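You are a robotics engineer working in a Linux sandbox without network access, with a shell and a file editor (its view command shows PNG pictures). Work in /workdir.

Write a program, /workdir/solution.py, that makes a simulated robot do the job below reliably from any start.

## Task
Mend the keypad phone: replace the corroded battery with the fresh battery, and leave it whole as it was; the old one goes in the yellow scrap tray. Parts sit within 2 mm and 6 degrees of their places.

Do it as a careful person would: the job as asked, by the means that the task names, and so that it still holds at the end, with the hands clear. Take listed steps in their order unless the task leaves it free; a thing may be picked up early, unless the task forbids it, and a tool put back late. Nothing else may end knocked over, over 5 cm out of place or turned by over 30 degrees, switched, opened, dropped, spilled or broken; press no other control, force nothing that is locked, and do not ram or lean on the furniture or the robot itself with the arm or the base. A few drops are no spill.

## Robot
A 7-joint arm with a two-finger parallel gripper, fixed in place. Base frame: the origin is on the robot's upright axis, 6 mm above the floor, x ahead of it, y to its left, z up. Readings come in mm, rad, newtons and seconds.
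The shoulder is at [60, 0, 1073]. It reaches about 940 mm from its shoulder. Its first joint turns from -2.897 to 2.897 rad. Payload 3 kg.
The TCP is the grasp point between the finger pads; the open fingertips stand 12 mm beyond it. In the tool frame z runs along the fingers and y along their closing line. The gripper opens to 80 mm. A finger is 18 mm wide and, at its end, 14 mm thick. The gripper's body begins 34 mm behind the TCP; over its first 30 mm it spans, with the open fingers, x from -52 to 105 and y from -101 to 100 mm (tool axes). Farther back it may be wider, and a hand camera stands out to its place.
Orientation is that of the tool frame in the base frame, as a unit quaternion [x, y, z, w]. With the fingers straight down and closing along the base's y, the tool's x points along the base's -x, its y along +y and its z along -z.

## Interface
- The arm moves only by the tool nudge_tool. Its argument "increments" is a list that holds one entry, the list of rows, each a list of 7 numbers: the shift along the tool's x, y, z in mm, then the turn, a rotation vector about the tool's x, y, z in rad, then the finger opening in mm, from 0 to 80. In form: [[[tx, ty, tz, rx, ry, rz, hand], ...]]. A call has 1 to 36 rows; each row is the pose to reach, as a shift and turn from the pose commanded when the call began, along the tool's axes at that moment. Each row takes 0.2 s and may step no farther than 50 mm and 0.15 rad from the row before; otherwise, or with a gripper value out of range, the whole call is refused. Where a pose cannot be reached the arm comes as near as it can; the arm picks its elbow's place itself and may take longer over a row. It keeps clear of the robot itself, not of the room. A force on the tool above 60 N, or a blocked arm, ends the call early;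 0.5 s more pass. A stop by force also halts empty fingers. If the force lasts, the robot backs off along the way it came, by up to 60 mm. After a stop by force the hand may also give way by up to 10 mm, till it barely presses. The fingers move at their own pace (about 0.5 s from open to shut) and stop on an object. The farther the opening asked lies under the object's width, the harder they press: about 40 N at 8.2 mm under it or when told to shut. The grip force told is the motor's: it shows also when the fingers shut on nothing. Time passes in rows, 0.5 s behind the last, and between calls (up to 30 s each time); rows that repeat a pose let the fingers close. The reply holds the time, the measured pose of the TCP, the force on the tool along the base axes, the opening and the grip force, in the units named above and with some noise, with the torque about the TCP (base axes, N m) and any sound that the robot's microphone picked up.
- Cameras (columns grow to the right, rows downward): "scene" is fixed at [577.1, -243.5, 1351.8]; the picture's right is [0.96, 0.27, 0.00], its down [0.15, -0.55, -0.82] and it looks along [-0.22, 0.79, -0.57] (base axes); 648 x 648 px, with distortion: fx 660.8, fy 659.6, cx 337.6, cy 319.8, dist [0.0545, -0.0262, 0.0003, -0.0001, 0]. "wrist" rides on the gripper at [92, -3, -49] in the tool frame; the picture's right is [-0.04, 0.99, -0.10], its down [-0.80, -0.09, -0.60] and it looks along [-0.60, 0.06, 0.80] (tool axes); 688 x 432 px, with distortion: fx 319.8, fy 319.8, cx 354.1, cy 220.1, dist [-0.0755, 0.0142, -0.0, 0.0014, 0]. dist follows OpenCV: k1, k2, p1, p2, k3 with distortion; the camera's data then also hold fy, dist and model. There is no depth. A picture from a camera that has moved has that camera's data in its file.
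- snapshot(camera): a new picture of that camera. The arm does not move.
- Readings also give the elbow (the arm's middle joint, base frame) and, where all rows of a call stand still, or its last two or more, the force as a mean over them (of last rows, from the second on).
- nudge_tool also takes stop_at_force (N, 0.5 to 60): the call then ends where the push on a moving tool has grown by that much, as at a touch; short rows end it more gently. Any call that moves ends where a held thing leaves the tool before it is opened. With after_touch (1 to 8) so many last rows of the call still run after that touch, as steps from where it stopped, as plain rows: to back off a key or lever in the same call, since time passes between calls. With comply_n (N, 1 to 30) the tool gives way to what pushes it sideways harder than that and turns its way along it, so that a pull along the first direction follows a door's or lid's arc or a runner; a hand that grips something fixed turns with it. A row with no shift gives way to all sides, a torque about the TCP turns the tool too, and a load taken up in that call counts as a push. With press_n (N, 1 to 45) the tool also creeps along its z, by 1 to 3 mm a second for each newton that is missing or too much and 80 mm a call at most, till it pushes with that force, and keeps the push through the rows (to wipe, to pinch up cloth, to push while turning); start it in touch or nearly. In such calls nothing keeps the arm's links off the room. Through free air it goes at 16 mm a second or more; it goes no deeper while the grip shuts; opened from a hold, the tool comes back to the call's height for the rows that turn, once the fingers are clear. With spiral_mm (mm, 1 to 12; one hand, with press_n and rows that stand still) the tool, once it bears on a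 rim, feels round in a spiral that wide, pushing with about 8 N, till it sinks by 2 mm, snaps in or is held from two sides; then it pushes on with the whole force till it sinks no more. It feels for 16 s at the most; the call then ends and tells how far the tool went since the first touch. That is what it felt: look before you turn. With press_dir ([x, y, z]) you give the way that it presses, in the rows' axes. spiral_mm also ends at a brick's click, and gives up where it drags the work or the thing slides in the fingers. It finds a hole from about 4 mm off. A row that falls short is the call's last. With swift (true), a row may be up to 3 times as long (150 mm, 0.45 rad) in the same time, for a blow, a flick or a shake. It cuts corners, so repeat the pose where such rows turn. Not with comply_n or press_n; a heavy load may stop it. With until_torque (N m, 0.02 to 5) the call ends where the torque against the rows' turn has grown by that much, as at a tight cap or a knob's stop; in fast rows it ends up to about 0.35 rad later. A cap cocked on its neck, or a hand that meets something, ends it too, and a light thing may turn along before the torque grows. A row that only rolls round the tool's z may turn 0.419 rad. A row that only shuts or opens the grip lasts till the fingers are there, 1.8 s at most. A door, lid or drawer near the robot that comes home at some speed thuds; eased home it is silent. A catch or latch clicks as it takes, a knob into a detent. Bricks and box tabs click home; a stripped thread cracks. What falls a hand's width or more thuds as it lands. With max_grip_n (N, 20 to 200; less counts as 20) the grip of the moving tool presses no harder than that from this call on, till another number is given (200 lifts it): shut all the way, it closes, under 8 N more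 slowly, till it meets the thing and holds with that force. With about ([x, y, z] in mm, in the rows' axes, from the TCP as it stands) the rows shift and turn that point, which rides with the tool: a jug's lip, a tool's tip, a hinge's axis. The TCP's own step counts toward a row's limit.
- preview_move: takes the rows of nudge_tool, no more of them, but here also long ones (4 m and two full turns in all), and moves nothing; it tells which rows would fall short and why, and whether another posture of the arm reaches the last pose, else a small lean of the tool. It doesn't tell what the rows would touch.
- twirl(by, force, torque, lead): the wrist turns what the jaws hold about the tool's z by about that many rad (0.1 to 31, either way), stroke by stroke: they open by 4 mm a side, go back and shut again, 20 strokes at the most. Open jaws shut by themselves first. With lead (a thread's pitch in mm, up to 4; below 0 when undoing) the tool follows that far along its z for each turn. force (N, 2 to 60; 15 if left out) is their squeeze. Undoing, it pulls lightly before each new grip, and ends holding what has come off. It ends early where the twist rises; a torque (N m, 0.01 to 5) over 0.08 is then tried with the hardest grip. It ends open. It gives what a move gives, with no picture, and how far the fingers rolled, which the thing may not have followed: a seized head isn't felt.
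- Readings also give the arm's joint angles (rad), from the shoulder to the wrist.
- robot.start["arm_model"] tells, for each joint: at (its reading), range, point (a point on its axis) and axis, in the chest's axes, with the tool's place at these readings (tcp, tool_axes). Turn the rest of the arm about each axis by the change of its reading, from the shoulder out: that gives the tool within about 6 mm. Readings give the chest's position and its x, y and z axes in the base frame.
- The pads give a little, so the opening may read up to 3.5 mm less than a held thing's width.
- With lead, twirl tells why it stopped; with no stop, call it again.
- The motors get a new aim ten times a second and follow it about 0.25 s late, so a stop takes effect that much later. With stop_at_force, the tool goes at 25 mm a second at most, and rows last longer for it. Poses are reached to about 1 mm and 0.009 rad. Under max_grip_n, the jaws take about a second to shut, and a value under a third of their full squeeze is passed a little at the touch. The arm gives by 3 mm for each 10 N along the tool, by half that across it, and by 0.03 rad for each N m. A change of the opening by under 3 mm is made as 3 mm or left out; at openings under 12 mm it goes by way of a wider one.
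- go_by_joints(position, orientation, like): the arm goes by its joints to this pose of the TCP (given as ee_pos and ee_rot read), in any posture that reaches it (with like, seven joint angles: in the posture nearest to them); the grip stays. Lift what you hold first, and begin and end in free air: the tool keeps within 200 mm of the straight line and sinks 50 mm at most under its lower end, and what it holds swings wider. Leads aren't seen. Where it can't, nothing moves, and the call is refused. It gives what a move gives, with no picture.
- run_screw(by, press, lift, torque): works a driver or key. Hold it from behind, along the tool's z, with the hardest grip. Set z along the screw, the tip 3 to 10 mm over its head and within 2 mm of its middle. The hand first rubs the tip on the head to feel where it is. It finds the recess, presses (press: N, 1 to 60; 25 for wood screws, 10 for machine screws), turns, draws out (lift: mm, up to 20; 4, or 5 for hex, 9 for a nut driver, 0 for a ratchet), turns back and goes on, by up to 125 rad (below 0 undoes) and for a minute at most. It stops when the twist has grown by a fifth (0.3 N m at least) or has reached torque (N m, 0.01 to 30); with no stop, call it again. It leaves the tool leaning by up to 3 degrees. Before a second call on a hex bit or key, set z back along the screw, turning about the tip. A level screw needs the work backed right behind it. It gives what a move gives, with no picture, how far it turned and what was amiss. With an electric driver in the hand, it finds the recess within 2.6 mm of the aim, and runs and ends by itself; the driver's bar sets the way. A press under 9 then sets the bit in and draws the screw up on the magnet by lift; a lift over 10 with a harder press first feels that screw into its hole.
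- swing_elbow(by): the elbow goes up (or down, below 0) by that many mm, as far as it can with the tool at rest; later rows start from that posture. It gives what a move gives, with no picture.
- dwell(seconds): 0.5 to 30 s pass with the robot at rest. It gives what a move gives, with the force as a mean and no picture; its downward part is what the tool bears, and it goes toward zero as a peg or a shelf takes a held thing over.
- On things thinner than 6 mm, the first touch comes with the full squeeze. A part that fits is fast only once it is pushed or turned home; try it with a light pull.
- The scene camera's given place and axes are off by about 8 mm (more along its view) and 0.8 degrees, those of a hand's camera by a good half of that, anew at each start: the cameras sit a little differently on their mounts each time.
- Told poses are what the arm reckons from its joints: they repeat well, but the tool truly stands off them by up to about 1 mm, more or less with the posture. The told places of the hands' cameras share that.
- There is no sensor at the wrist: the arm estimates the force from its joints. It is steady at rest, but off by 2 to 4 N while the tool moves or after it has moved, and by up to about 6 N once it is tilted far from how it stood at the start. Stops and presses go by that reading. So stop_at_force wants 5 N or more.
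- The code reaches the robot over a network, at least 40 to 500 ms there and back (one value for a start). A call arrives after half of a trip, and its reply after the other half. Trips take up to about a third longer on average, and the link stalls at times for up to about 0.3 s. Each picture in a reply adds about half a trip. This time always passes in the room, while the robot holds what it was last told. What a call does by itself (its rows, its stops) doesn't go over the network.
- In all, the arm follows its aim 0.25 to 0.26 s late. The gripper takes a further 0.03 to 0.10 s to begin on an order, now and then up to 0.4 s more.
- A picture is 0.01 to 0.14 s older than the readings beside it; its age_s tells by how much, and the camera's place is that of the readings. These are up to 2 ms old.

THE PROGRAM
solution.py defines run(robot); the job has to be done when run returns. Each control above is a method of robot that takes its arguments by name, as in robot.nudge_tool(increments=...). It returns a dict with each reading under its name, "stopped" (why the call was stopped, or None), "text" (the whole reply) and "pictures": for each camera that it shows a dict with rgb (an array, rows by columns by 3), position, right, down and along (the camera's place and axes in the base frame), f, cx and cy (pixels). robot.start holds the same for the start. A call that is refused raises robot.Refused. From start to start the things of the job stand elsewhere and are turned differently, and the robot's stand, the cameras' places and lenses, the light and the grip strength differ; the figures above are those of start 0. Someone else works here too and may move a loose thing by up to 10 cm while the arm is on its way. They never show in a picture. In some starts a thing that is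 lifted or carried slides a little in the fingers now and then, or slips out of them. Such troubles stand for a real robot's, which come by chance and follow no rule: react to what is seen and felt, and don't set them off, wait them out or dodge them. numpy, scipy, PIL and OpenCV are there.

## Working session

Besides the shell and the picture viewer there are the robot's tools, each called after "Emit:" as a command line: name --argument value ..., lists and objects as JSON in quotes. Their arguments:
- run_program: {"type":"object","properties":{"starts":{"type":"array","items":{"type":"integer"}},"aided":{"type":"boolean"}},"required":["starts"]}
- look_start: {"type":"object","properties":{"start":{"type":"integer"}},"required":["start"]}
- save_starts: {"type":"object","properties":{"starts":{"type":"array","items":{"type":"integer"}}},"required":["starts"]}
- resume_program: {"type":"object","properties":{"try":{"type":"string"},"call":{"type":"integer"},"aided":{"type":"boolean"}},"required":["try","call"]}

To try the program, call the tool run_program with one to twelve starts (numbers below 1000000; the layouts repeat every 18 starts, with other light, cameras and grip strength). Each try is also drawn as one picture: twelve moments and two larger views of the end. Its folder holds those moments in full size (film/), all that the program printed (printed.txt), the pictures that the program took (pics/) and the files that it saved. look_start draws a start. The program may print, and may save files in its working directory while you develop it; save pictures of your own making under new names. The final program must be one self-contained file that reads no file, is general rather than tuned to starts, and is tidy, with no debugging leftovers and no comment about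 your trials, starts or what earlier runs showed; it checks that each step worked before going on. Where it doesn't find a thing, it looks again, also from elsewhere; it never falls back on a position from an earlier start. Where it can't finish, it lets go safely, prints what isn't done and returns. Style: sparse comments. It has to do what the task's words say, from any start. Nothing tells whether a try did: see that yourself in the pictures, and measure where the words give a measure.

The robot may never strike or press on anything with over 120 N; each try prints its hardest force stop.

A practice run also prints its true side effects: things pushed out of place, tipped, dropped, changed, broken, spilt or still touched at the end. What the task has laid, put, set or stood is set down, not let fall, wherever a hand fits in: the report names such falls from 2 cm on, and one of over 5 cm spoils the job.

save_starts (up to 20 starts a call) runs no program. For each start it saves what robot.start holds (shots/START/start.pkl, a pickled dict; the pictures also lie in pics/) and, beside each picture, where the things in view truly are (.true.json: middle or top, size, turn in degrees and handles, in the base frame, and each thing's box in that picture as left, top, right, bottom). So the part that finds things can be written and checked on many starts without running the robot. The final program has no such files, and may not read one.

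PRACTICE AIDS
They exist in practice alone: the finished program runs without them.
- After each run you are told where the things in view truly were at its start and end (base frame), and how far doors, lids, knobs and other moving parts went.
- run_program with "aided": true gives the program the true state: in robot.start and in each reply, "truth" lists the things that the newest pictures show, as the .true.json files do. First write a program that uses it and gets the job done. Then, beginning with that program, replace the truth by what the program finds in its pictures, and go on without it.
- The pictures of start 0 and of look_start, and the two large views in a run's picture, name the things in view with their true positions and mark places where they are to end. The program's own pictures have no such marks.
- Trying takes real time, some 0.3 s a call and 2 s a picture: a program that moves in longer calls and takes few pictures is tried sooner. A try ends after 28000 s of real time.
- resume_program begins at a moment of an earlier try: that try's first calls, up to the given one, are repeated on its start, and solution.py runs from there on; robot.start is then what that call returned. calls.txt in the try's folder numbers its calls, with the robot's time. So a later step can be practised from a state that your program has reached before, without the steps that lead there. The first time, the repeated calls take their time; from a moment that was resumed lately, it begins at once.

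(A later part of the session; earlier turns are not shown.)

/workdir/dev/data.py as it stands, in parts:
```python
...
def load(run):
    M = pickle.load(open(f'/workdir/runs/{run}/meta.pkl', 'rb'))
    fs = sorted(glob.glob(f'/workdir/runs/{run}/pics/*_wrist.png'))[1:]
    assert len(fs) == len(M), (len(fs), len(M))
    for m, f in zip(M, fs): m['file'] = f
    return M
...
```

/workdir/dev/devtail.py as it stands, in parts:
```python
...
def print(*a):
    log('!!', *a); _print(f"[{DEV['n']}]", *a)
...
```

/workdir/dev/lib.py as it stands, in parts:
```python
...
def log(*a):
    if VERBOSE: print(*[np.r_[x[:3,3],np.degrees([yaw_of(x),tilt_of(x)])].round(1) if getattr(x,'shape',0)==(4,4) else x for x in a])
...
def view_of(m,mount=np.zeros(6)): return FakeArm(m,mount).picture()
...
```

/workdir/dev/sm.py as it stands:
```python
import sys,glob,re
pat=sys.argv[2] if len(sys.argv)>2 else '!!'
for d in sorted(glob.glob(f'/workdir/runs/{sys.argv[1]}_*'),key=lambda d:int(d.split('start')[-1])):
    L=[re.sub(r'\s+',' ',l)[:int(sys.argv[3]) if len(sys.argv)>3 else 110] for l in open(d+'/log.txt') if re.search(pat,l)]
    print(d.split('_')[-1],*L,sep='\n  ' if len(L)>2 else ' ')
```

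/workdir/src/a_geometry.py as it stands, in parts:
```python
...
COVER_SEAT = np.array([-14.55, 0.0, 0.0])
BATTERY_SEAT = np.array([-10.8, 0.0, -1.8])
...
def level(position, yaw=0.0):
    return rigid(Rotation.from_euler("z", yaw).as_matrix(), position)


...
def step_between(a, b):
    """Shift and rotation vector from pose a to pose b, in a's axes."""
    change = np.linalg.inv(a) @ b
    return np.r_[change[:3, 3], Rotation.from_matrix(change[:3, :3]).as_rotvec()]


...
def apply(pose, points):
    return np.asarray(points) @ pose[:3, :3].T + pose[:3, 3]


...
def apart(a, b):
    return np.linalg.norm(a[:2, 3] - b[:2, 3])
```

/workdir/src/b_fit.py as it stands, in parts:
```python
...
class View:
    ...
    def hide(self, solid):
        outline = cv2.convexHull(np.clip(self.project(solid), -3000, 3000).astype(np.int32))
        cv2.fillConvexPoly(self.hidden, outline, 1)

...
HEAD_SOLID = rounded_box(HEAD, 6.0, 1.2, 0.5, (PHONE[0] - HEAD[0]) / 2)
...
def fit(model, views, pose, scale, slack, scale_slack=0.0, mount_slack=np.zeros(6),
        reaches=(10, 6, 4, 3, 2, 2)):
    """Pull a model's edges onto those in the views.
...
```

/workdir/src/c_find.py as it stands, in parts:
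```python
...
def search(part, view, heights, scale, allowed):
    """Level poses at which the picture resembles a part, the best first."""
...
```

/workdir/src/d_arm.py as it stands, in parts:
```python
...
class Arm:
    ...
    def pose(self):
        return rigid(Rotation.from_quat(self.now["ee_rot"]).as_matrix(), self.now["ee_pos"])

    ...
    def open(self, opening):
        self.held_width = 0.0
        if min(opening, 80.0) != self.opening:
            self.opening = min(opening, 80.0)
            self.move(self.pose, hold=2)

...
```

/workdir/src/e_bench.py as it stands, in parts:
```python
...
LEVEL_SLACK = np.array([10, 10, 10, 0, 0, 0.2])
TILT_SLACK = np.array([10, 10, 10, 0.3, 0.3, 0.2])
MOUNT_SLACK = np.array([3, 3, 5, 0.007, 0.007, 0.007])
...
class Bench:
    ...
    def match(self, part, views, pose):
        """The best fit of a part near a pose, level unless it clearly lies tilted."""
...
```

Emit:
run_program --starts '[1,2,3,4,5,6,8,9,10,14,16,17]' --aided true

```text
start 1: the program ran to its end; ended at 716 s after 404 calls; force stops 0; side effects: none; picture: runs/021_start1/film.png
truly, at the start (base frame, mm): fresh battery middle [201.0, 851.0, 754.0], turned -42.0 degrees; red keypad phone middle [277.0, 631.0, 762.0], turned -39.0 degrees; battery cover middle [265.0, 641.0, 766.0], turned -39.0 degrees; scrap top [443.0, 489.0, 741.0], turned -37.0 degrees; eye cup middle [499.0, 317.0, 745.0], turned -52.0 degrees; eye cup middle [541.0, 245.0, 745.0], turned -10.0 degrees; yellow scrap tray middle [443.0, 489.0, 749.0], turned -37.0 degrees; optical head middle [688.0, 387.0, 808.0], turned -28.0 degrees; stop collar middle [619.0, 135.0, 744.0], turned -7.0 degrees
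truly, at the end (base frame, mm): fresh battery middle [203.0, 853.0, 754.0], turned -41.0 degrees; red keypad phone middle [277.0, 631.0, 762.0], turned -39.0 degrees; battery cover middle [198.0, 557.0, 740.0], turned -39.0 degrees; corroded battery middle [441.0, 491.0, 743.0], turned -40.0 degrees; scrap top [443.0, 489.0, 741.0], turned -37.0 degrees; yellow scrap tray middle [443.0, 489.0, 749.0], turned -37.0 degrees; battery rest middle [199.0, 849.0, 744.0], turned -29.0 degrees; leaflet middle [488.0, 848.0, 869.0], turned -35.0 degrees; eye cup middle [499.0, 317.0, 745.0], turned -52.0 degrees
[162] Trouble: there is no room to lay down the fresh battery.
[191] Trouble: there is no room to lay down the fresh battery.
[222] Trouble: there is no room to lay down the fresh battery.
[249] Trouble: there is no room to lay down the fresh battery.
[280] Trouble: there is no room to lay down the fresh battery.
[311] Trouble: there is no room to lay down the fresh battery.
[339] Trouble: there is no room to lay down the fresh battery.
[366] Trouble: there is no room to lay down the fresh battery.
[397] Trouble: there is no room to lay down the fresh battery.
[404] Not done: fitting the fresh battery, closing the phone.
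calls 404 pics 73 cpu 20

start 2: the program ran to its end; ended at 1091 s after 835 calls; force stops 0; side effects: none; picture: runs/021_start2/film.png
truly, at the start (base frame, mm): fresh battery middle [839.0, -310.0, 754.0], turned 157.0 degrees; red keypad phone middle [696.0, -407.0, 760.0], turned -141.0 degrees; battery cover middle [707.0, -398.0, 764.0], turned -141.0 degrees; scrap top [527.0, -501.0, 740.0], turned -152.0 degrees; yellow scrap tray middle [527.0, -501.0, 748.0], turned -152.0 degrees
truly, at the end (base frame, mm): red keypad phone middle [696.0, -407.0, 760.0], turned -141.0 degrees; battery cover middle [708.0, -398.0, 765.0], turned -140.0 degrees; corroded battery middle [528.0, -500.0, 742.0], turned -150.0 degrees; scrap top [527.0, -501.0, 740.0], turned -152.0 degrees; battery rest middle [837.0, -309.0, 744.0], turned -170.0 degrees; yellow scrap tray middle [527.0, -501.0, 748.0], turned -152.0 degrees; leaflet middle [746.0, -653.0, 869.0], turned -140.0 degrees
[835] Not done: closing the phone.
calls 835 pics 117 cpu 12

start 3: the program ran to its end; ended at 319 s after 217 calls; force stops 0; side effects: none; picture: runs/021_start3/film.png
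truly, at the start (base frame, mm): fresh battery middle [53.0, 694.0, 763.0], turned 100.0 degrees; red keypad phone middle [217.0, 635.0, 770.0], turned -44.0 degrees; battery cover middle [207.0, 644.0, 773.0], turned -44.0 degrees; scrap top [348.0, 461.0, 750.0], turned -57.0 degrees; yellow scrap tray middle [348.0, 461.0, 759.0], turned -57.0 degrees; battery rest middle [50.0, 699.0, 753.0], turned -83.0 degrees; leaflet middle [297.0, 795.0, 879.0], turned -39.0 degrees
truly, at the end (base frame, mm): red keypad phone middle [217.0, 635.0, 770.0], turned -44.0 degrees; battery cover middle [207.0, 644.0, 773.0], turned -44.0 degrees; corroded battery middle [346.0, 461.0, 753.0], turned -30.0 degrees; scrap top [348.0, 461.0, 750.0], turned -57.0 degrees; leaflet middle [297.0, 795.0, 879.0], turned -39.0 degrees; battery rest middle [50.0, 699.0, 753.0], turned -83.0 degrees; yellow scrap tray middle [348.0, 461.0, 759.0], turned -57.0 degrees
[217] The phone is mended.
calls 217 pics 48 cpu 7

start 4: the program ran to its end; ended at 283 s after 229 calls; force stops 1, the hardest at 84 N; side effects: none; picture: runs/021_start4/film.png
truly, at the start (base frame, mm): fresh battery middle [182.0, 770.0, 751.0], turned -47.0 degrees; red keypad phone middle [330.0, 639.0, 758.0], turned -43.0 degrees; battery cover middle [320.0, 649.0, 761.0], turned -43.0 degrees; scrap top [446.0, 493.0, 737.0], turned -38.0 degrees; yellow scrap tray middle [446.0, 493.0, 745.0], turned -38.0 degrees
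truly, at the end (base frame, mm): red keypad phone middle [330.0, 639.0, 758.0], turned -43.0 degrees; battery cover middle [320.0, 649.0, 761.0], turned -43.0 degrees; corroded battery middle [415.0, 496.0, 740.0], turned -39.0 degrees; scrap top [446.0, 493.0, 737.0], turned -38.0 degrees; battery rest middle [184.0, 765.0, 741.0], turned -40.0 degrees; yellow scrap tray middle [446.0, 493.0, 745.0], turned -38.0 degrees; leaflet middle [478.0, 844.0, 866.0], turned -27.0 degrees
[229] The phone is mended.
calls 229 pics 52 cpu 11

start 5: the program ran to its end; ended at 289 s after 220 calls; force stops 0; side effects: none; picture: runs/021_start5/film.png
truly, at the start (base frame, mm): fresh battery middle [393.0, 574.0, 760.0], turned -22.0 degrees; red keypad phone middle [275.0, 702.0, 767.0], turned -41.0 degrees; battery cover middle [264.0, 711.0, 770.0], turned -41.0 degrees; scrap top [55.0, 772.0, 747.0], turned -67.0 degrees; yellow scrap tray middle [55.0, 772.0, 755.0], turned -67.0 degrees
truly, at the end (base frame, mm): red keypad phone middle [275.0, 702.0, 767.0], turned -41.0 degrees; battery cover middle [264.0, 711.0, 770.0], turned -41.0 degrees; corroded battery middle [52.0, 772.0, 749.0], turned -40.0 degrees; scrap top [55.0, 772.0, 747.0], turned -67.0 degrees; battery rest middle [397.0, 577.0, 750.0], turned -26.0 degrees; yellow scrap tray middle [55.0, 772.0, 755.0], turned -67.0 degrees; leaflet middle [503.0, 821.0, 875.0], turned -54.0 degrees
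[78] Trouble: the part slipped out of the fingers.
[220] The phone is mended.
calls 220 pics 49 cpu 11

start 6: the program ran to its end; ended at 299 s after 252 calls; force stops 0; side effects: none; picture: runs/021_start6/film.png
truly, at the start (base frame, mm): fresh battery middle [38.0, 675.0, 750.0], turned -24.0 degrees; red keypad phone middle [276.0, 645.0, 757.0], turned -42.0 degrees; battery cover middle [265.0, 654.0, 761.0], turned -42.0 degrees; scrap top [421.0, 485.0, 737.0], turned -54.0 degrees; yellow scrap tray middle [421.0, 485.0, 746.0], turned -54.0 degrees; eye cup middle [503.0, 249.0, 742.0], turned -64.0 degrees
truly, at the end (base frame, mm): red keypad phone middle [276.0, 645.0, 757.0], turned -42.0 degrees; battery cover middle [265.0, 654.0, 761.0], turned -42.0 degrees; corroded battery middle [421.0, 486.0, 740.0], turned -50.0 degrees; scrap top [421.0, 485.0, 737.0], turned -54.0 degrees; yellow scrap tray middle [421.0, 485.0, 746.0], turned -54.0 degrees; battery rest middle [39.0, 680.0, 740.0], turned -40.0 degrees; leaflet middle [517.0, 840.0, 866.0], turned -37.0 degrees
[117] Trouble: the part slipped out of the fingers.
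[252] The phone is mended.
calls 252 pics 57 cpu 8

start 8: the program ran to its end; ended at 712 s after 394 calls; force stops 0; side effects: ms head was pushed out of place; picture: runs/021_start8/film.png
truly, at the start (base frame, mm): fresh battery middle [454.0, 589.0, 761.0], turned 145.0 degrees; red keypad phone middle [285.0, 712.0, 768.0], turned -38.0 degrees; battery cover middle [274.0, 721.0, 771.0], turned -38.0 degrees; scrap top [96.0, 742.0, 748.0], turned -14.0 degrees; eye cup middle [506.0, 363.0, 753.0], turned -74.0 degrees; stop collar middle [669.0, 242.0, 751.0], turned -45.0 degrees; eye cup middle [673.0, 334.0, 753.0], turned 5.0 degrees; optical head middle [724.0, 442.0, 809.0], turned -81.0 degrees; focus arm middle [851.0, 319.0, 775.0], turned -33.0 degrees
truly, at the end (base frame, mm): fresh battery middle [454.0, 589.0, 761.0], turned 145.0 degrees; red keypad phone middle [285.0, 712.0, 768.0], turned -38.0 degrees; battery cover middle [207.0, 636.0, 747.0], turned -39.0 degrees; corroded battery middle [193.0, 740.0, 752.0], turned -29.0 degrees; scrap top [96.0, 742.0, 748.0], turned -14.0 degrees; yellow scrap tray middle [96.0, 742.0, 757.0], turned -14.0 degrees; battery rest middle [455.0, 584.0, 751.0], turned -50.0 degrees; leaflet middle [462.0, 865.0, 876.0], turned -49.0 degrees; eye cup middle [506.0, 363.0, 753.0], turned -74.0 degrees
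[78] Trouble: the part slipped out of the fingers.
[102] Trouble: the corroded battery has moved.
[149] Trouble: the corroded battery has moved.
[172] Trouble: the corroded battery has moved.
[219] Trouble: the corroded battery has moved.
[270] Trouble: the corroded battery is nowhere to be seen.
[293] Trouble: the corroded battery has moved.
[340] Trouble: the corroded battery is nowhere to be seen.
[391] Trouble: the corroded battery has moved.
[394] Not done: putting the corroded battery in the scrap tray, fitting the fresh battery, closing the phone.
calls 394 pics 162 cpu 167

start 9: the program ran to its end; ended at 301 s after 218 calls; force stops 0; side effects: none; picture: runs/021_start9/film.png
truly, at the start (base frame, mm): fresh battery middle [41.0, 552.0, 754.0], turned 107.0 degrees; red keypad phone middle [270.0, 558.0, 762.0], turned -40.0 degrees; battery cover middle [259.0, 567.0, 765.0], turned -40.0 degrees; scrap top [433.0, 403.0, 741.0], turned -44.0 degrees; battery rest middle [39.0, 557.0, 744.0], turned -58.0 degrees
truly, at the end (base frame, mm): red keypad phone middle [270.0, 558.0, 762.0], turned -40.0 degrees; battery cover middle [259.0, 567.0, 765.0], turned -40.0 degrees; corroded battery middle [430.0, 404.0, 744.0], turned -70.0 degrees; scrap top [433.0, 403.0, 741.0], turned -44.0 degrees; leaflet middle [394.0, 668.0, 870.0], turned -42.0 degrees; battery rest middle [39.0, 557.0, 744.0], turned -58.0 degrees; yellow scrap tray middle [433.0, 403.0, 750.0], turned -44.0 degrees; eye cup middle [481.0, 236.0, 745.0], turned -29.0 degrees
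[218] The phone is mended.
calls 218 pics 48 cpu 7

start 10: the program ran to its end; ended at 446 s after 286 calls; force stops 0; side effects: none; picture: runs/021_start10/film.png
truly, at the start (base frame, mm): fresh battery middle [265.0, 664.0, 751.0], turned 86.0 degrees; red keypad phone middle [348.0, 532.0, 758.0], turned -46.0 degrees; battery cover middle [338.0, 543.0, 761.0], turned -46.0 degrees; scrap top [468.0, 373.0, 737.0], turned -27.0 degrees; battery rest middle [262.0, 660.0, 741.0], turned -66.0 degrees; leaflet middle [481.0, 683.0, 866.0], turned -42.0 degrees
truly, at the end (base frame, mm): red keypad phone middle [348.0, 532.0, 758.0], turned -46.0 degrees; battery cover middle [338.0, 543.0, 761.0], turned -46.0 degrees; corroded battery middle [467.0, 375.0, 740.0], turned -60.0 degrees; scrap top [468.0, 373.0, 737.0], turned -27.0 degrees; battery rest middle [262.0, 660.0, 741.0], turned -66.0 degrees; leaflet middle [481.0, 683.0, 866.0], turned -42.0 degrees; yellow scrap tray middle [468.0, 373.0, 746.0], turned -27.0 degrees
[286] The phone is mended.
calls 286 pics 57 cpu 8

start 14: the program ran to its end; ended at 291 s after 221 calls; force stops 0; side effects: none; picture: runs/021_start14/film.png
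truly, at the start (base frame, mm): fresh battery middle [296.0, 745.0, 765.0], turned -73.0 degrees; red keypad phone middle [418.0, 579.0, 774.0], turned -52.0 degrees; battery cover middle [409.0, 591.0, 777.0], turned -52.0 degrees; scrap top [525.0, 422.0, 752.0], turned -65.0 degrees; battery rest middle [298.0, 741.0, 756.0], turned -73.0 degrees; yellow scrap tray middle [525.0, 422.0, 761.0], turned -65.0 degrees
truly, at the end (base frame, mm): red keypad phone middle [418.0, 579.0, 774.0], turned -52.0 degrees; battery cover middle [409.0, 591.0, 777.0], turned -51.0 degrees; corroded battery middle [525.0, 423.0, 755.0], turned -40.0 degrees; scrap top [526.0, 422.0, 752.0], turned -65.0 degrees; yellow scrap tray middle [526.0, 422.0, 761.0], turned -65.0 degrees; battery rest middle [298.0, 741.0, 756.0], turned -73.0 degrees; leaflet middle [625.0, 665.0, 881.0], turned -51.0 degrees
[221] The phone is mended.
calls 221 pics 48 cpu 7

start 16: the program ran to its end; ended at 399 s after 301 calls; force stops 0; side effects: none; picture: runs/021_start16/film.png
truly, at the start (base frame, mm): fresh battery middle [144.0, 732.0, 763.0], turned 148.0 degrees; red keypad phone middle [292.0, 761.0, 769.0], turned -41.0 degrees; battery cover middle [281.0, 770.0, 773.0], turned -41.0 degrees; scrap top [432.0, 633.0, 749.0], turned -36.0 degrees; battery rest middle [144.0, 728.0, 752.0], turned -47.0 degrees
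truly, at the end (base frame, mm): fresh battery middle [144.0, 732.0, 763.0], turned 148.0 degrees; red keypad phone middle [292.0, 761.0, 769.0], turned -41.0 degrees; battery cover middle [281.0, 770.0, 774.0], turned -40.0 degrees; scrap top [432.0, 633.0, 749.0], turned -36.0 degrees; battery rest middle [144.0, 728.0, 752.0], turned -47.0 degrees; yellow scrap tray middle [432.0, 633.0, 757.0], turned -36.0 degrees; leaflet middle [417.0, 988.0, 877.0], turned -52.0 degrees
[41] Trouble: there is no room to lay down the cover.
[75] Trouble: there is no room to lay down the cover.
[105] Trouble: there is no room to lay down the cover.
[135] Trouble: there is no room to lay down the cover.
[165] Trouble: there is no room to lay down the cover.
[195] Trouble: there is no room to lay down the cover.
[228] Trouble: there is no room to lay down the cover.
[262] Trouble: there is no room to lay down the cover.
[294] Trouble: there is no room to lay down the cover.
[301] Not done: taking off the cover, putting the corroded battery in the scrap tray, fitting the fresh battery, closing the phone.
calls 301 pics 61 cpu 15

start 17: the program ran to its end; ended at 433 s after 301 calls; force stops 0; side effects: none; picture: runs/021_start17/film.png
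truly, at the start (base frame, mm): fresh battery middle [254.0, 745.0, 757.0], turned 133.0 degrees; red keypad phone middle [381.0, 610.0, 763.0], turned -40.0 degrees; battery cover middle [370.0, 619.0, 766.0], turned -40.0 degrees; scrap top [504.0, 475.0, 743.0], turned -45.0 degrees; yellow scrap tray middle [504.0, 475.0, 752.0], turned -45.0 degrees
truly, at the end (base frame, mm): red keypad phone middle [381.0, 610.0, 763.0], turned -40.0 degrees; battery cover middle [370.0, 619.0, 766.0], turned -40.0 degrees; corroded battery middle [502.0, 474.0, 746.0], turned -50.0 degrees; scrap top [504.0, 475.0, 743.0], turned -45.0 degrees; yellow scrap tray middle [504.0, 475.0, 752.0], turned -45.0 degrees; leaflet middle [566.0, 745.0, 872.0], turned -25.0 degrees; battery rest middle [250.0, 746.0, 747.0], turned -53.0 degrees
[119] Trouble: the part slipped out of the fingers.
[301] The phone is mended.
calls 301 pics 63 cpu 9
```

```bash
cd /workdir && echo START2; grep -E 'grasp cover|touch|lowered|push|heard|pressed|off seat|dev in' runs/021_start2/log.txt | sed 's/  */ /g' | cut -c1-130 | sed -n '1,5p;20,52p'; echo START4; grep -B2 -A2 'limit' runs/021_start4/moves.txt | cut -c1-260; grep -E 'set down|tray \[|located scrap|located corr' runs/021_start4/log.txt | cut -c1-150; echo START8; sed -n '/^\[78/,/^\[130/p' runs/021_start8/log.txt | sed 's/  */ /g' | cut -c1-130 | head -50
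```

```text
START2
[19/p8] grasp cover [180. 0.] 0.0 37.61 40.41
[25/p9] touch [0.2 0.59 0.14] [1.03 1.26 1.72]
[34/p10] (dev in hand) [-0.18 -0.33 -0.02 -0.03 0.03 0. ] 0.64
[36/p10] heard pop
[63/p17] touch [0.38 0.13 0.1 ] [-0.53 0.57 0.94]
[196/p42] lowered [ 0.02 -0.09 -0.91 -0.13 0.14 0.02] [1.94 0.32 3.96]
[207/p42] push [-1.33 1.37 31.56] [-0.22 -0.05 0.3 ] [ -2.32 2.2 -17.6 ]
[208/p42] pushed [-0.2 -0.14 -0.91 -0.09 0.03 0.02] [0.6 1.1 6.7]
[209/p43] (dev in hand) [-0.11 -0.01 0.04 -0.01 -0.02 0.03] 0.65
[218/p46] off seat [-0.23 0.4 1.07 0. 0. 0.06]
[222/p46] touch [0.5 0.29 1. ] [ 0.03 -0.35 0.39]
[237/p46] push [-2.12 1.84 34.69] [ 0.05 -0.22 0.7 ] [ -4.79 3.27 -24. ]
[238/p46] pressed [ 0.8 -0.11 1. ] [-0.17 0.25 2.59]
[239/p46] grasp cover [180. 0.] 0.0 37.56 41.48
[246/p47] touch [ 0.81 0.48 -0.02] [-1.84 0.35 2.19]
[255/p48] (dev in hand) [ 0.11 -0.55 0.15 -0.07 0.06 -0.32] 0.64
[281/p51] lowered [-0.38 -0.22 -1.01 0.01 0.11 0.24] [-2.79 1.05 5.35]
[293/p51] push [-3.64 2.89 32.1 ] [ 0.12 -0.15 0.4 ] [ -3.7 1.95 -19.2 ]
[294/p51] pushed [-0.18 -0.31 -0.91 0.15 0.05 0.2 ] [-0.7 0.7 5. ]
[295/p52] (dev in hand) [-0.06 -0. 0.05 -0.03 -0.04 0.05] 0.64
[304/p55] off seat [-0.03 -0.03 1.02 0. 0. -0.65]
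[308/p55] touch [ 0.5 -0.21 1. ] [-0.82 -1.08 0.5 ]
[323/p55] push [-2.71 2. 35.87] [ 0.48 -0.11 0.8 ] [ -4.96 1.14 -24. ]
[324/p55] pressed [-0.1 -0.41 0.9 ] [-0.22 -2.08 2.8 ]
[325/p55] grasp cover [180. 0.] 0.0 38.08 41.43
[332/p56] touch [0.46 0.37 0.16] [-3.14 1.22 0.96]
[341/p57] (dev in hand) [ 0.07 -0.25 -0.11 -0.03 0.03 0.27] 0.65
[365/p60] lowered [ 0.21 0.36 -1.09 0.25 -0.14 0.22] [0.74 0. 1.13]
[377/p60] push [-3.45 1.87 30.32] [-0.55 -0.44 0.4 ] [ -2.54 2.63 -19.2 ]
[378/p60] pushed [-0.27 -0.16 -1.09 0.25 -0.14 0.22] [0.7 0.1 2.7]
[379/p61] (dev in hand) [-0.08 -0.01 0.06 -0. -0.14 -0. ] 0.65
[388/p64] off seat [ 0.1 0.34 1.33 0. 0. -0.15]
[392/p64] touch [-0.1 0.39 0.7 ] [-2. 1.1 0.55]
[393/p64] grasp cover [180. 0.] 0.0 37.83 41.74
[400/p65] touch [ 0.47 0.05 -0.02] [-1.46 -0.63 1.24]
[409/p66] (dev in hand) [-0.34 -0.67 0.06 -0.11 0.02 0.03] 0.63
[435/p69] lowered [-0.27 0.02 -1.24 -0.08 0. 0.15] [-2.06 0.09 2.74]
[449/p69] push [-4.29 0.99 36.46] [ 0.2 -0.23 0.7 ] [ -5.03 2.36 -22.4 ]
START4
[175] t218.1 n3 [-0.0, -0.0, 0.0, -0.0, -0.0, 0.0, 0.0] {} -> [246.7, 570.8, 785.0] F [0.28, -0.47, -1.34] w 0.0 g 0.2  
[176] t220.2 n8 [-0.345, 0.246, 26.016, -0.004, 0.006, 0.003, 0.0] {'stop_at_force': 8} -> [246.3, 570.6, 759.0] F [-0.26, -0.13, 0.36] w 0.0 g 0.1  
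[177] t222.6 n12 [-0.021, -0.052, 14.0, 0.0, -0.0, 0.0, 0.0] {'stop_at_force': 7} -> [247.1, 571.3, 752.6] F [-0.2, -0.5, 1.5] w 0.0 g 0.1  stopped in row 9: the force on the tool passed its limit at 84 N (the readings are from after the stop); the commanded p
[178] t223.6 n2 [0.009, 0.022, -6.0, 0.0, -0.0, 0.0, 0.0] {} -> [247.0, 571.1, 758.1] F [0.3, 0.0, -1.2] w 0.0 g 0.0  
[179] t225.2 n3 [0.0, 0.0, 0.0, 0.0, -0.0, 0.0, 57.753] {} -> [247.0, 571.1, 758.1] F [0.28, -0.02, -1.19] w 57.7 g 0.0  
[43/p11] set down True [-0.31  0.96 -0.13] [246.2 570.1 740.8 -43.    0. ]
[57/p16] located scrap tray [444.6 494.2 750.2 140.    0. ] ('truth', [-1.4, 1.2, -6.8], -38.0, 0)
[79/p20]    tray [1. 0.]
[82/p20] set down True [ 0.04  0.5  -0.73] [444.6 494.2 743.4 -40.    0. ]
[88/p21] located scrap tray [445.5 494.6 750.2 140.    0. ] ('truth', [-0.5, 1.6, -6.8], -38.0, 0)
[102/p28] located corroded battery [414.9 496.1 742.6 -39.5   0. ] ('truth', [-0.1, 0.1, 0.6], -39.0, 0)
START8
[78/p19] !! Trouble: the part slipped out of the fingers.
[79/p19] == scrap_old_battery 102.1
[82/p20] cand scrap tray 0.83 [ 93.9 742.5 760.3 170. 0. ]
[82/p20] cand scrap tray 0.65 [ 74.7 745.9 760.3 80. 0. ]
[82/p20] cand scrap tray 0.65 [ 113.1 739.1 760.3 -100. 0. ]
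[82/p20] located scrap tray [ 93.9 742.5 760.3 170. 0. ] ('truth', [-2.1, 0.5, -8.7], -14.0, 0)
[84/p21] cand corroded battery 0.62 [ 85.7 552.2 752.3 170. 0. ]
[84/p21] cand corroded battery 0.62 [302.8 718.4 764.3 170. 0. ]
[84/p21] cand corroded battery 0.59 [154.5 763.8 752.3 -40. 0. ]
[84/p21] match corroded battery 1 [ 87.8 543.8 754.8 139.2 5.5] 0.6 0.01
[84/p21] match corroded battery 1 [302.5 706.6 758. 144.3 8.4] 0.44 0.01
[84/p21] match corroded battery 1 [145.8 765.6 748.7 -30.8 0. ] 0.44 0.44
[86/p22] cand corroded battery 0.64 [ -56.1 783.8 764.3 -130. 0. ]
[86/p22] cand corroded battery 0.64 [429.6 578. 764.3 150. 0. ]
[86/p22] cand corroded battery 0.64 [ 466.7 562.8 764.3 -140. 0. ]
[88/p23] cand corroded battery 0.66 [-209.8 818.7 764.3 180. 0. ]
[88/p23] cand corroded battery 0.64 [126.8 728.8 764.3 -70. 0. ]
[88/p23] cand corroded battery 0.64 [143.2 729.5 752.3 -70. 0. ]
[88/p23] match corroded battery 1 [-203.2 813.2 771.1 179.1 0. ] 0.0 0.64
[88/p23] match corroded battery 1 [130.7 732.4 759.9 -44.2 22.9] 0.31 0.52
[88/p23] match corroded battery 1 [144.3 730.3 749.5 -60. 0. ] 0.16 0.53
[90/p24] cand corroded battery 0.64 [325.8 643.5 776.3 -30. 0. ]
[90/p24] cand corroded battery 0.63 [ 466.9 560.6 776.3 -130. 0. ]
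[90/p24] cand corroded battery 0.63 [444.5 611.4 752.3 60. 0. ]
[90/p24] match corroded battery 1 [315.1 650.7 768.3 -37.9 7.1] 0.73 0.33
[90/p24] match corroded battery 1 [ 464.2 561.1 787.3 -139.9 0. ] 0.56 0.49
[90/p24] match corroded battery 1 [449.8 605.4 756.4 66. 38.3] 0.64 0.48
[92/p25] cand corroded battery 0.68 [194.9 741.5 752.3 -20. 0. ]
[92/p25] cand corroded battery 0.65 [ 267.2 1017.9 764.3 -50. 0. ]
[92/p25] cand corroded battery 0.64 [283.5 690.6 752.3 -30. 0. ]
[94/p26] cand corroded battery 0.68 [194.9 739.7 752.3 -30. 0. ]
[94/p26] cand corroded battery 0.66 [287.7 687.4 752.3 -30. 0. ]
[94/p26] cand corroded battery 0.64 [265.9 690.7 776.3 -30. 0. ]
[94/p26] match corroded battery 1 [193.4 741.4 753.1 -28.6 13.2] 0.93 0.7
[100/p28] match corroded battery 3 [193.2 740.5 754.9 -28.6 13.2] 0.85 0.61
[100/p28] located corroded battery [193.2 740.5 754.9 -28.6 13.2] ('truth', [0.2, 0.5, -6.1], -29.0, 14)
[100/p28] grasp corroded battery [180. 0.] 0.0 18.38 20.54
[102/p29] match corroded battery 1 [191.1 741. 754.4 -28.8 17.8] 0.98 0.42
[102/p29] !! Trouble: the corroded battery has moved.
[103/p29] == scrap_old_battery 147.9
[105/p30] cand scrap tray 0.83 [ 93.7 742.5 760.3 -10. 0. ]
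[105/p30] cand scrap tray 0.66 [ 75.2 746.5 760.3 -100. 0. ]
[105/p30] cand scrap tray 0.66 [113.8 739.7 760.3 80. 0. ]
[105/p30] located scrap tray [ 93.7 742.5 760.3 -10. 0. ] ('truth', [-2.3, 0.5, -8.7], -14.0, 0)
[107/p31] cand corroded battery 0.59 [278.2 740.1 752.3 160. 0. ]
[107/p31] cand corroded battery 0.58 [215.3 592. 764.3 -20. 0. ]
[107/p31] cand corroded battery 0.58 [ 66.8 717.2 764.3 -170. 0. ]
[107/p31] match corroded battery 1 [274.8 742.2 743.2 144.1 42.7] 0.6 0.23
[107/p31] match corroded battery 1 [219.6 605.7 790.5 -38.2 0. ] 0.41 0.48
[107/p31] match corroded battery 1 [ 70.1 717.8 760.7 -170.6 14.2] 0.33 0.47
```

```bash
cd /workdir && for s in 5 6 8 17; do grep -B1 'left the tool' runs/021_start$s/moves.txt | cut -c1-220; done; python3 dev/sm.py 021 'tray \[' ; python3 dev/data.py 3 0.9 021_start8:21,22,23,24,25,26
```

```text
[77] t99.1 n3 [0.018, -0.007, -9.398, -0.0, -0.0, 0.0, 0.0] {} -> [267.0, 708.8, 795.0] F [-0.1, -0.9, 0.6] w 31.4 g 36.4  
[78] t102.2 n11 [-203.106, 93.79, 0.056, 0.0, -0.0, -0.016, 0.0] {} -> [52.3, 771.5, 795.0] F [-0.38, -0.43, 1.24] w 13.6 g 0.1  stopped in row 11: the held thing left the tool; the commanded pose is now the measured one
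[116] t143.3 n4 [0.055, 0.036, -23.301, -0.0, -0.0, 0.0, 0.0] {} -> [38.6, 674.1, 783.9] F [0.4, -0.5, 0.4] w 31.5 g 38.0  
[117] t144.5 n12 [218.471, -74.132, 0.405, -0.001, -0.0, 0.309, 0.0] {} -> [115.6, 667.1, 783.5] F [-1.3, -1.1, 1.1] w 0.0 g 26.6  stopped in row 4: the held thing left the tool; the commanded pose is now the measured on
[77] t99.3 n3 [0.016, -0.061, -8.704, -0.0, -0.0, -0.0, 0.0] {} -> [277.0, 719.2, 794.9] F [-0.6, 1.6, -1.9] w 31.5 g 36.8  
[78] t100.9 n10 [-159.18, 93.784, -1.15, -0.0, 0.0, 0.035, 0.0] {} -> [158.3, 735.8, 795.6] F [0.4, 0.3, -0.6] w 10.8 g 0.1  stopped in row 6: the held thing left the tool; the commanded pose is now the measured one
[118] t172.3 n4 [0.009, 0.099, -22.126, -0.0, -0.0, 0.0, 0.0] {} -> [253.9, 744.2, 789.6] F [-2.5, 0.0, -1.2] w 47.8 g 30.0  
[119] t178.4 n25 [46.613, -84.002, -0.481, -0.001, -0.013, 3.013, 0.0] {} -> [277.3, 651.0, 790.2] F [-1.1, 0.0, -0.2] w 0.0 g 23.5  stopped in row 25: the held thing left the tool; the commanded pose is now the measured
start1
  [100/p18] located scrap tray [442. 490.2 753.2 140. 0. ] ('truth', [-1.0, 1.2, -8.8], -37.0, 0) 
  [123/p22] tray [1. 0.] 
  [132/p23] located scrap tray [441.2 490.2 753.3 -40. 0. ] ('truth', [-1.8, 1.2, -8.7], -37.0, 0) 
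start2
  [57/p16] located scrap tray [ 527.8 -501. 751.5 -150. 0. ] ('truth', [0.8, 0.0, -8.5], -152.0, 0) 
  [80/p20] tray [1. 0.] 
  [89/p21] located scrap tray [ 529.2 -501.8 751.6 30. 0. ] ('truth', [2.2, -0.8, -8.4], -152.0, 0) 
start3
  [56/p16] located scrap tray [346.3 461.5 763.3 -60. 0. ] ('truth', [-1.7, 0.5, -7.7], -57.0, 0) 
  [79/p20] tray [1. 0.] 
  [88/p21] located scrap tray [345.1 462. 763.6 -60. 0. ] ('truth', [-2.9, 1.0, -7.4], -57.0, 0) 
start4
  [57/p16] located scrap tray [444.6 494.2 750.2 140. 0. ] ('truth', [-1.4, 1.2, -6.8], -38.0, 0) 
  [79/p20] tray [1. 0.] 
  [88/p21] located scrap tray [445.5 494.6 750.2 140. 0. ] ('truth', [-0.5, 1.6, -6.8], -38.0, 0) 
start5 [56/p16] located scrap tray [ 52.9 772.8 759.5 110. 0. ] ('truth', [-2.1, 0.8, -8.5], -67.0, 0)  [82/p20] located scrap tray [ 53.6 773.2 759.8 110. 0. ] ('truth', [-1.4, 1.2, -8.2], -67.0, 0) 
start6
  [56/p16] located scrap tray [420.2 484.6 749. 130. 0. ] ('truth', [-0.8, -0.4, -9.0], -54.0, 0) 
  [79/p20] tray [1. 0.] 
  [88/p21] located scrap tray [420. 485.6 749.2 130. 0. ] ('truth', [-1.0, 0.6, -8.8], -54.0, 0) 
start8
  [56/p16] located scrap tray [ 93.6 742.6 760.1 -10. 0. ] ('truth', [-2.4, 0.6, -8.9], -14.0, 0) 
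  [82/p20] located scrap tray [ 93.9 742.5 760.3 170. 0. ] ('truth', [-2.1, 0.5, -8.7], -14.0, 0) 
  [105/p30] located scrap tray [ 93.7 742.5 760.3 -10. 0. ] ('truth', [-2.3, 0.5, -8.7], -14.0, 0) 
  [152/p51] located scrap tray [ 94.6 742.8 760.3 -10. 0. ] ('truth', [-1.4, 0.8, -8.7], -14.0, 0) 
  [175/p61] located scrap tray [ 94.7 742.6 760.3 170. 0. ] ('truth', [-1.3, 0.6, -8.7], -14.0, 0) 
  [222/p82] located scrap tray [ 93.9 742.6 760.3 170. 0. ] ('truth', [-2.1, 0.6, -8.7], -14.0, 0) 
  [273/p106] located scrap tray [ 94.3 742.4 760.3 170. 0. ] ('truth', [-1.7, 0.4, -8.7], -14.0, 0) 
  [296/p116] located scrap tray [ 94.6 742.3 760.3 170. 0. ] ('truth', [-1.4, 0.3, -8.7], -14.0, 0) 
  [343/p138] located scrap tray [ 97.3 743.8 760.3 -10. 0. ] ('truth', [1.3, 1.8, -8.7], -14.0, 0) 
start9
  [57/p16] located scrap tray [431.5 404.4 753.9 140. 0. ] ('truth', [-1.5, 1.4, -9.1], -44.0, 0) 
  [80/p20] tray [1. 0.] 
  [89/p21] located scrap tray [431.3 405.7 754. 140. 0. ] ('truth', [-1.7, 2.7, -9.0], -44.0, 0) 
start10
  [54/p16] located scrap tray [466.5 374.4 749.6 -30. 0. ] ('truth', [-1.5, 1.4, -9.4], -27.0, 0) 
  [76/p20] tray [1. 0.] 
  [85/p21] located scrap tray [466.8 374.4 749.8 -30. 0. ] ('truth', [-1.2, 1.4, -9.2], -27.0, 0) 
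start14
  [56/p16] located scrap tray [524.7 423.7 765.7 -70. 0. ] ('truth', [-0.3, 1.7, -7.3], -65.0, 0) 
  [79/p20] tray [1. 0.] 
  [88/p21] located scrap tray [524.5 424. 765.8 110. 0. ] ('truth', [-1.5, 2.0, -7.2], -65.0, 0) 
start16
start17
  [56/p16] located scrap tray [501.8 475.1 756. 130. 0. ] ('truth', [-2.2, 0.1, -9.0], -45.0, 0) 
  [79/p20] tray [1. 0.] 
  [88/p21] located scrap tray [503.6 474.4 756.1 -50. 0. ] ('truth', [-0.4, -0.6, -8.9], -45.0, 0) 
```

View /workdir/pics/m.png

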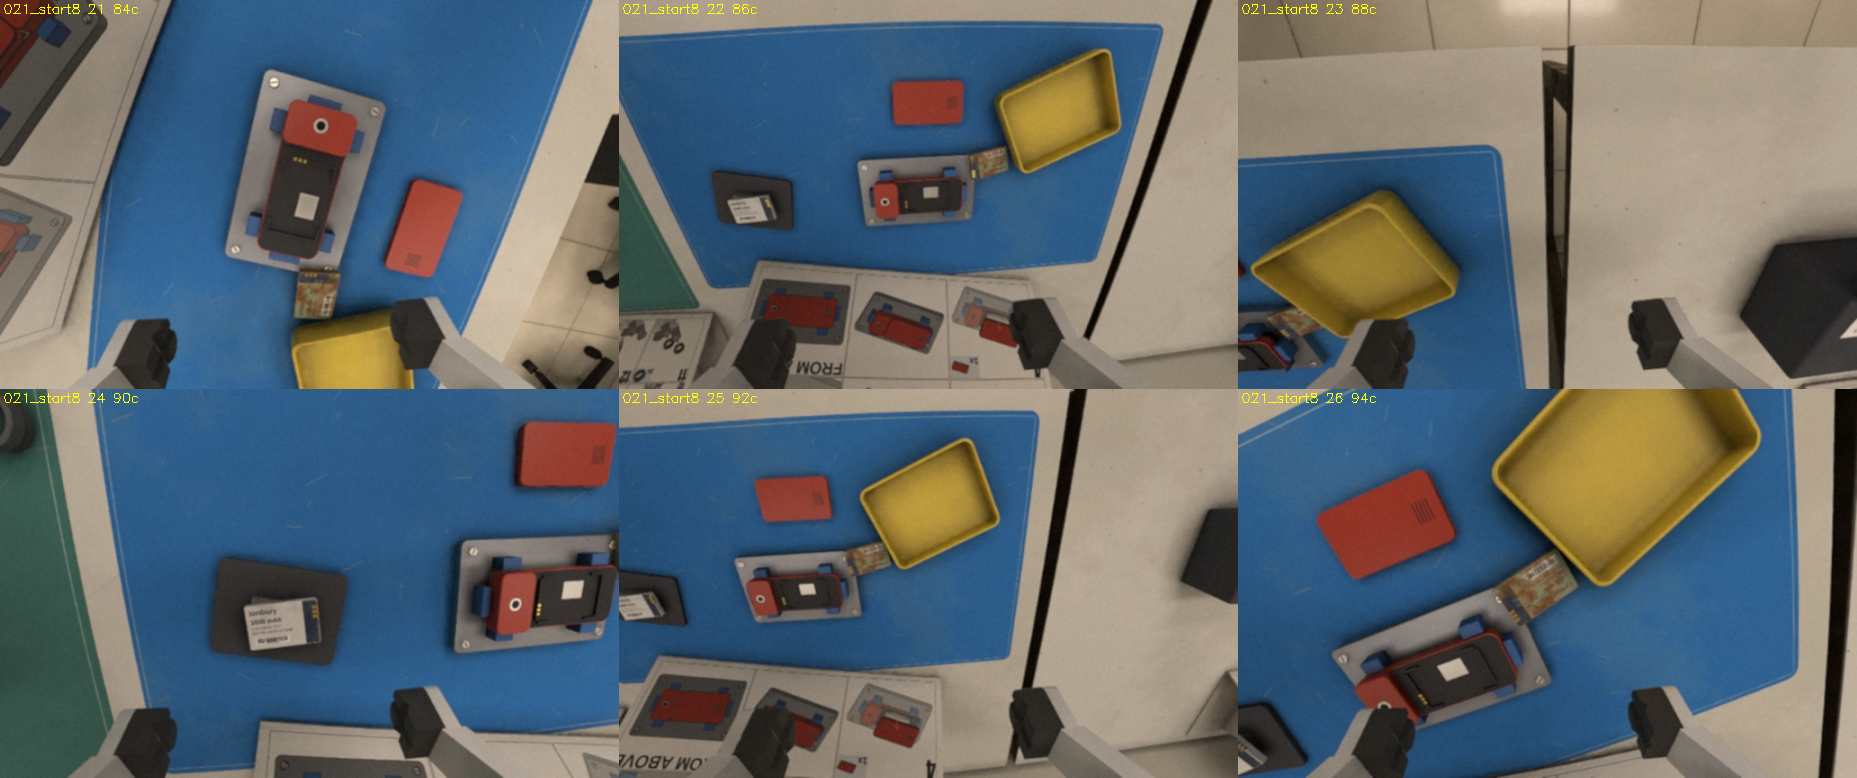

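```bash
cd /workdir/dev && cat >> lib.py <<'EOF'
import re
def calib2(run):
    """Phone fit and mount from a run's survey pictures."""
    M=load(run); V=[view_of(m) for m in M[1:9]]
    l=[l for l in open(f'/workdir/runs/{run}/log.txt') if 'calibrate' in l][-1]
    x=[float(t) for t in re.findall(r'-?\d+\.\d*',l.split('calibrate')[1])]
    f=fit(phone_edges,V,level(x[:3],np.radians(x[3])),x[5],LEVEL_SLACK,.05,MOUNT_SLACK,reaches=(24,16,10,6,4,3,2,2))
    return M,f
def lines(run,pat):
    out=[]
    for l in open(f'/workdir/runs/{run}/log.txt'):
        if re.search(pat,l): out.append((int(re.match(r'\[\d+/p(-?\d+)',l)[1]),[float(t) for t in re.findall(r'-?\d+\.\d*',l)],l))
    return out
def runs(*ns): return sorted([d.split('/')[-1] for n in ns for d in glob.glob(f'/workdir/runs/{n}_*')],key=lambda d:int(d.split('start')[-1]))
EOF
cat > t7.py <<'EOF'
from lib import *
import lib; lib.VERBOSE=False
D=[1,1,1,57,57,57]
for run in runs('021'):
    print(run,'touch dz',[x[2] for _,x,_ in lines(run,' touch')][:9])
for run in runs('019','021'):
    M,f=calib2(run)
    for name,edges,seat in (('fresh battery',fresh_edges,BATTERY_SEAT),('cover',cover_edges,COVER_SEAT)):
        n=0
        for p,x,l in lines(run,'located '+name):
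            S=f.pose@level(seat*f.scale)
            if apart(level(x[:3]),S)>4 or n>2: continue
            n+=1
            V=[view_of(m,f.mount) for m in M[p-1:p+1]]
            h=fit(head_edges,V,f.pose,f.scale,[2,2,2,0,0,.01]); S=h.pose@level(seat*f.scale)
            for v in V: v.hide(apply(f.pose,HEAD_SOLID*f.scale))
            a=fit(edges,V,S,f.scale,LEVEL_SLACK); b=fit(edges,V,S,f.scale,TILT_SLACK)
            print(run[4:],name[:5],step_between(S,a.pose)[[0,1,2,5]]*[1,1,1,57],(step_between(S,b.pose)*D)[2:5],'head z',round(h.pose[2,3]-f.pose[2,3],2))
EOF
python3 t7.py; cd ..; python3 dev/data.py 3 0.6 021_start4:20,21,22
```

```text
021_start1 touch dz [0.26, 0.1, -0.03, -0.01, -0.06, 0.09, 0.0, 0.15, -0.08]
021_start2 touch dz [0.14, 0.1, 0.23, 0.0, 0.1, 1.0, -0.02, 1.0, 0.16]
021_start3 touch dz [0.24, 0.22, 0.42, -0.2, -0.22, 1.2]
021_start4 touch dz [-0.04, -0.02, -0.04, -0.2, -0.39, -0.2]
021_start5 touch dz [0.41, 0.28, -0.06, -0.3, -0.55, 1.0]
021_start6 touch dz [0.03, 0.18, 0.2, -0.57, -0.1, -0.72, 0.0]
021_start8 touch dz [0.23, 0.19]
021_start9 touch dz [-0.04, 0.14, 0.31, 0.0, 0.1, 0.0]
021_start10 touch dz [0.15, 0.21, -0.0, 0.0, -0.4, 1.1, 0.05, 0.0]
021_start14 touch dz [-0.4, 0.15, -0.23, 0.3, -0.42, 0.0]
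021_start16 touch dz [0.16, -0.05, -0.09, 0.12, -0.14, -0.32, 0.16, 0.25, -0.33]
021_start17 touch dz [0.63, 0.02, 0.06, 1.66, -0.18, -0.2, -0.02, -0.2]
start0 fresh [-0.38 -0.26  0.48  0.03] [ 0.36 -0.62  0.43] head z -0.96
start0 fresh [-0.19 -0.07  0.32  0.09] [ 0.32 -0.17  0.03] head z -0.58
start0 cover [-0.19  0.27  1.64 -0.04] [1.61 0.02 0.03] head z -0.39
start2 fresh [ 0.03 -0.07 -0.01 -0.16] [-0.01  0.24 -0.05] head z -0.7
start2 cover [-0.11  0.26  1.35  0.06] [ 1.39  0.38 -0.37] head z -0.38
start2 cover [ 0.04 -0.16  1.27 -0.62] [ 1.32  0.41 -0.52] head z -0.41
start2 cover [ 0.12  0.33  1.11 -0.13] [ 1.2   0.34 -0.17] head z -0.1
start3 fresh [ 0.09  0.14  1.09 -0.69] [ 0.71 -0.42  1.1 ] head z -0.73
start3 cover [-0.02  0.18  1.55 -0.07] [1.44 0.16 0.37] head z -0.31
start4 fresh [-0.01  0.4   0.32  0.01] [0.3  0.38 0.08] head z -0.35
start4 cover [ 0.17 -0.02  0.09 -0.02] [-0.05  0.45  0.59] head z -0.31
start5 fresh [ 0.05  0.38  0.26 -0.21] [0.21 0.11 0.24] head z -0.0
start5 cover [ 0.35  0.32  1.03 -0.03] [0.87 0.07 0.96] head z 0.23
start6 fresh [-0.03  0.41  0.84 -0.1 ] [ 0.86 -0.02 -0.52] head z 0.15
start6 cover [-0.21  0.09 -0.24 -0.43] [-0.08 -0.34 -0.53] head z -0.15
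start7 fresh [ 0.52  0.34  0.32 -0.25] [ 0.28 -0.07  0.26] head z -0.5
start7 cover [ 0.21 -0.02  0.01 -0.16] [-0.13  0.26  0.4 ] head z 0.07
start9 fresh [-0.14 -0.12  0.37  0.06] [ 0.39 -0.3  -0.16] head z -0.47
start9 cover [0.11 0.03 0.54 0.08] [0.47 0.22 0.2 ] head z -0.67
start10 fresh [ 0.19  0.32  0.33 -0.2 ] [ 0.37 -0.04 -0.25] head z -0.12
start10 cover [ 0.11  0.24  1.03 -0.14] [ 0.85 -0.13  1.1 ] head z 0.15
start10 cover [ 0.24 -0.04 -0.13 -0.1 ] [-0.37  0.14  0.64] head z 0.09
start14 fresh [-0.01  0.29  0.21 -0.39] [ 0.23 -0.01 -0.08] head z -0.34
start14 cover [0.13 0.01 0.21 0.04] [0.13 0.18 0.27] head z -0.17
start16 cover [-0.06 -0.11  0.96 -0.09] [ 1.17 -0.39 -0.44] head z 0.14
start16 cover [ 0.16  0.1   1.32 -0.25] [ 1.31  0.11 -0.  ] head z 0.14
start16 cover [-0.41  0.29  1.24 -0.25] [ 1.3  -0.02 -0.33] head z -0.31
start17 fresh [ 0.5   0.11  0.27 -0.86] [0.39 1.86 0.7 ] head z 0.88
start17 fresh [ 0.36  0.22  0.1  -0.52] [ 0.1  -0.11 -0.13] head z -0.18
start17 cover [-0.26 -0.11 -0.84 -0.26] [-0.16 -0.71 -1.36] head z 0.14
```

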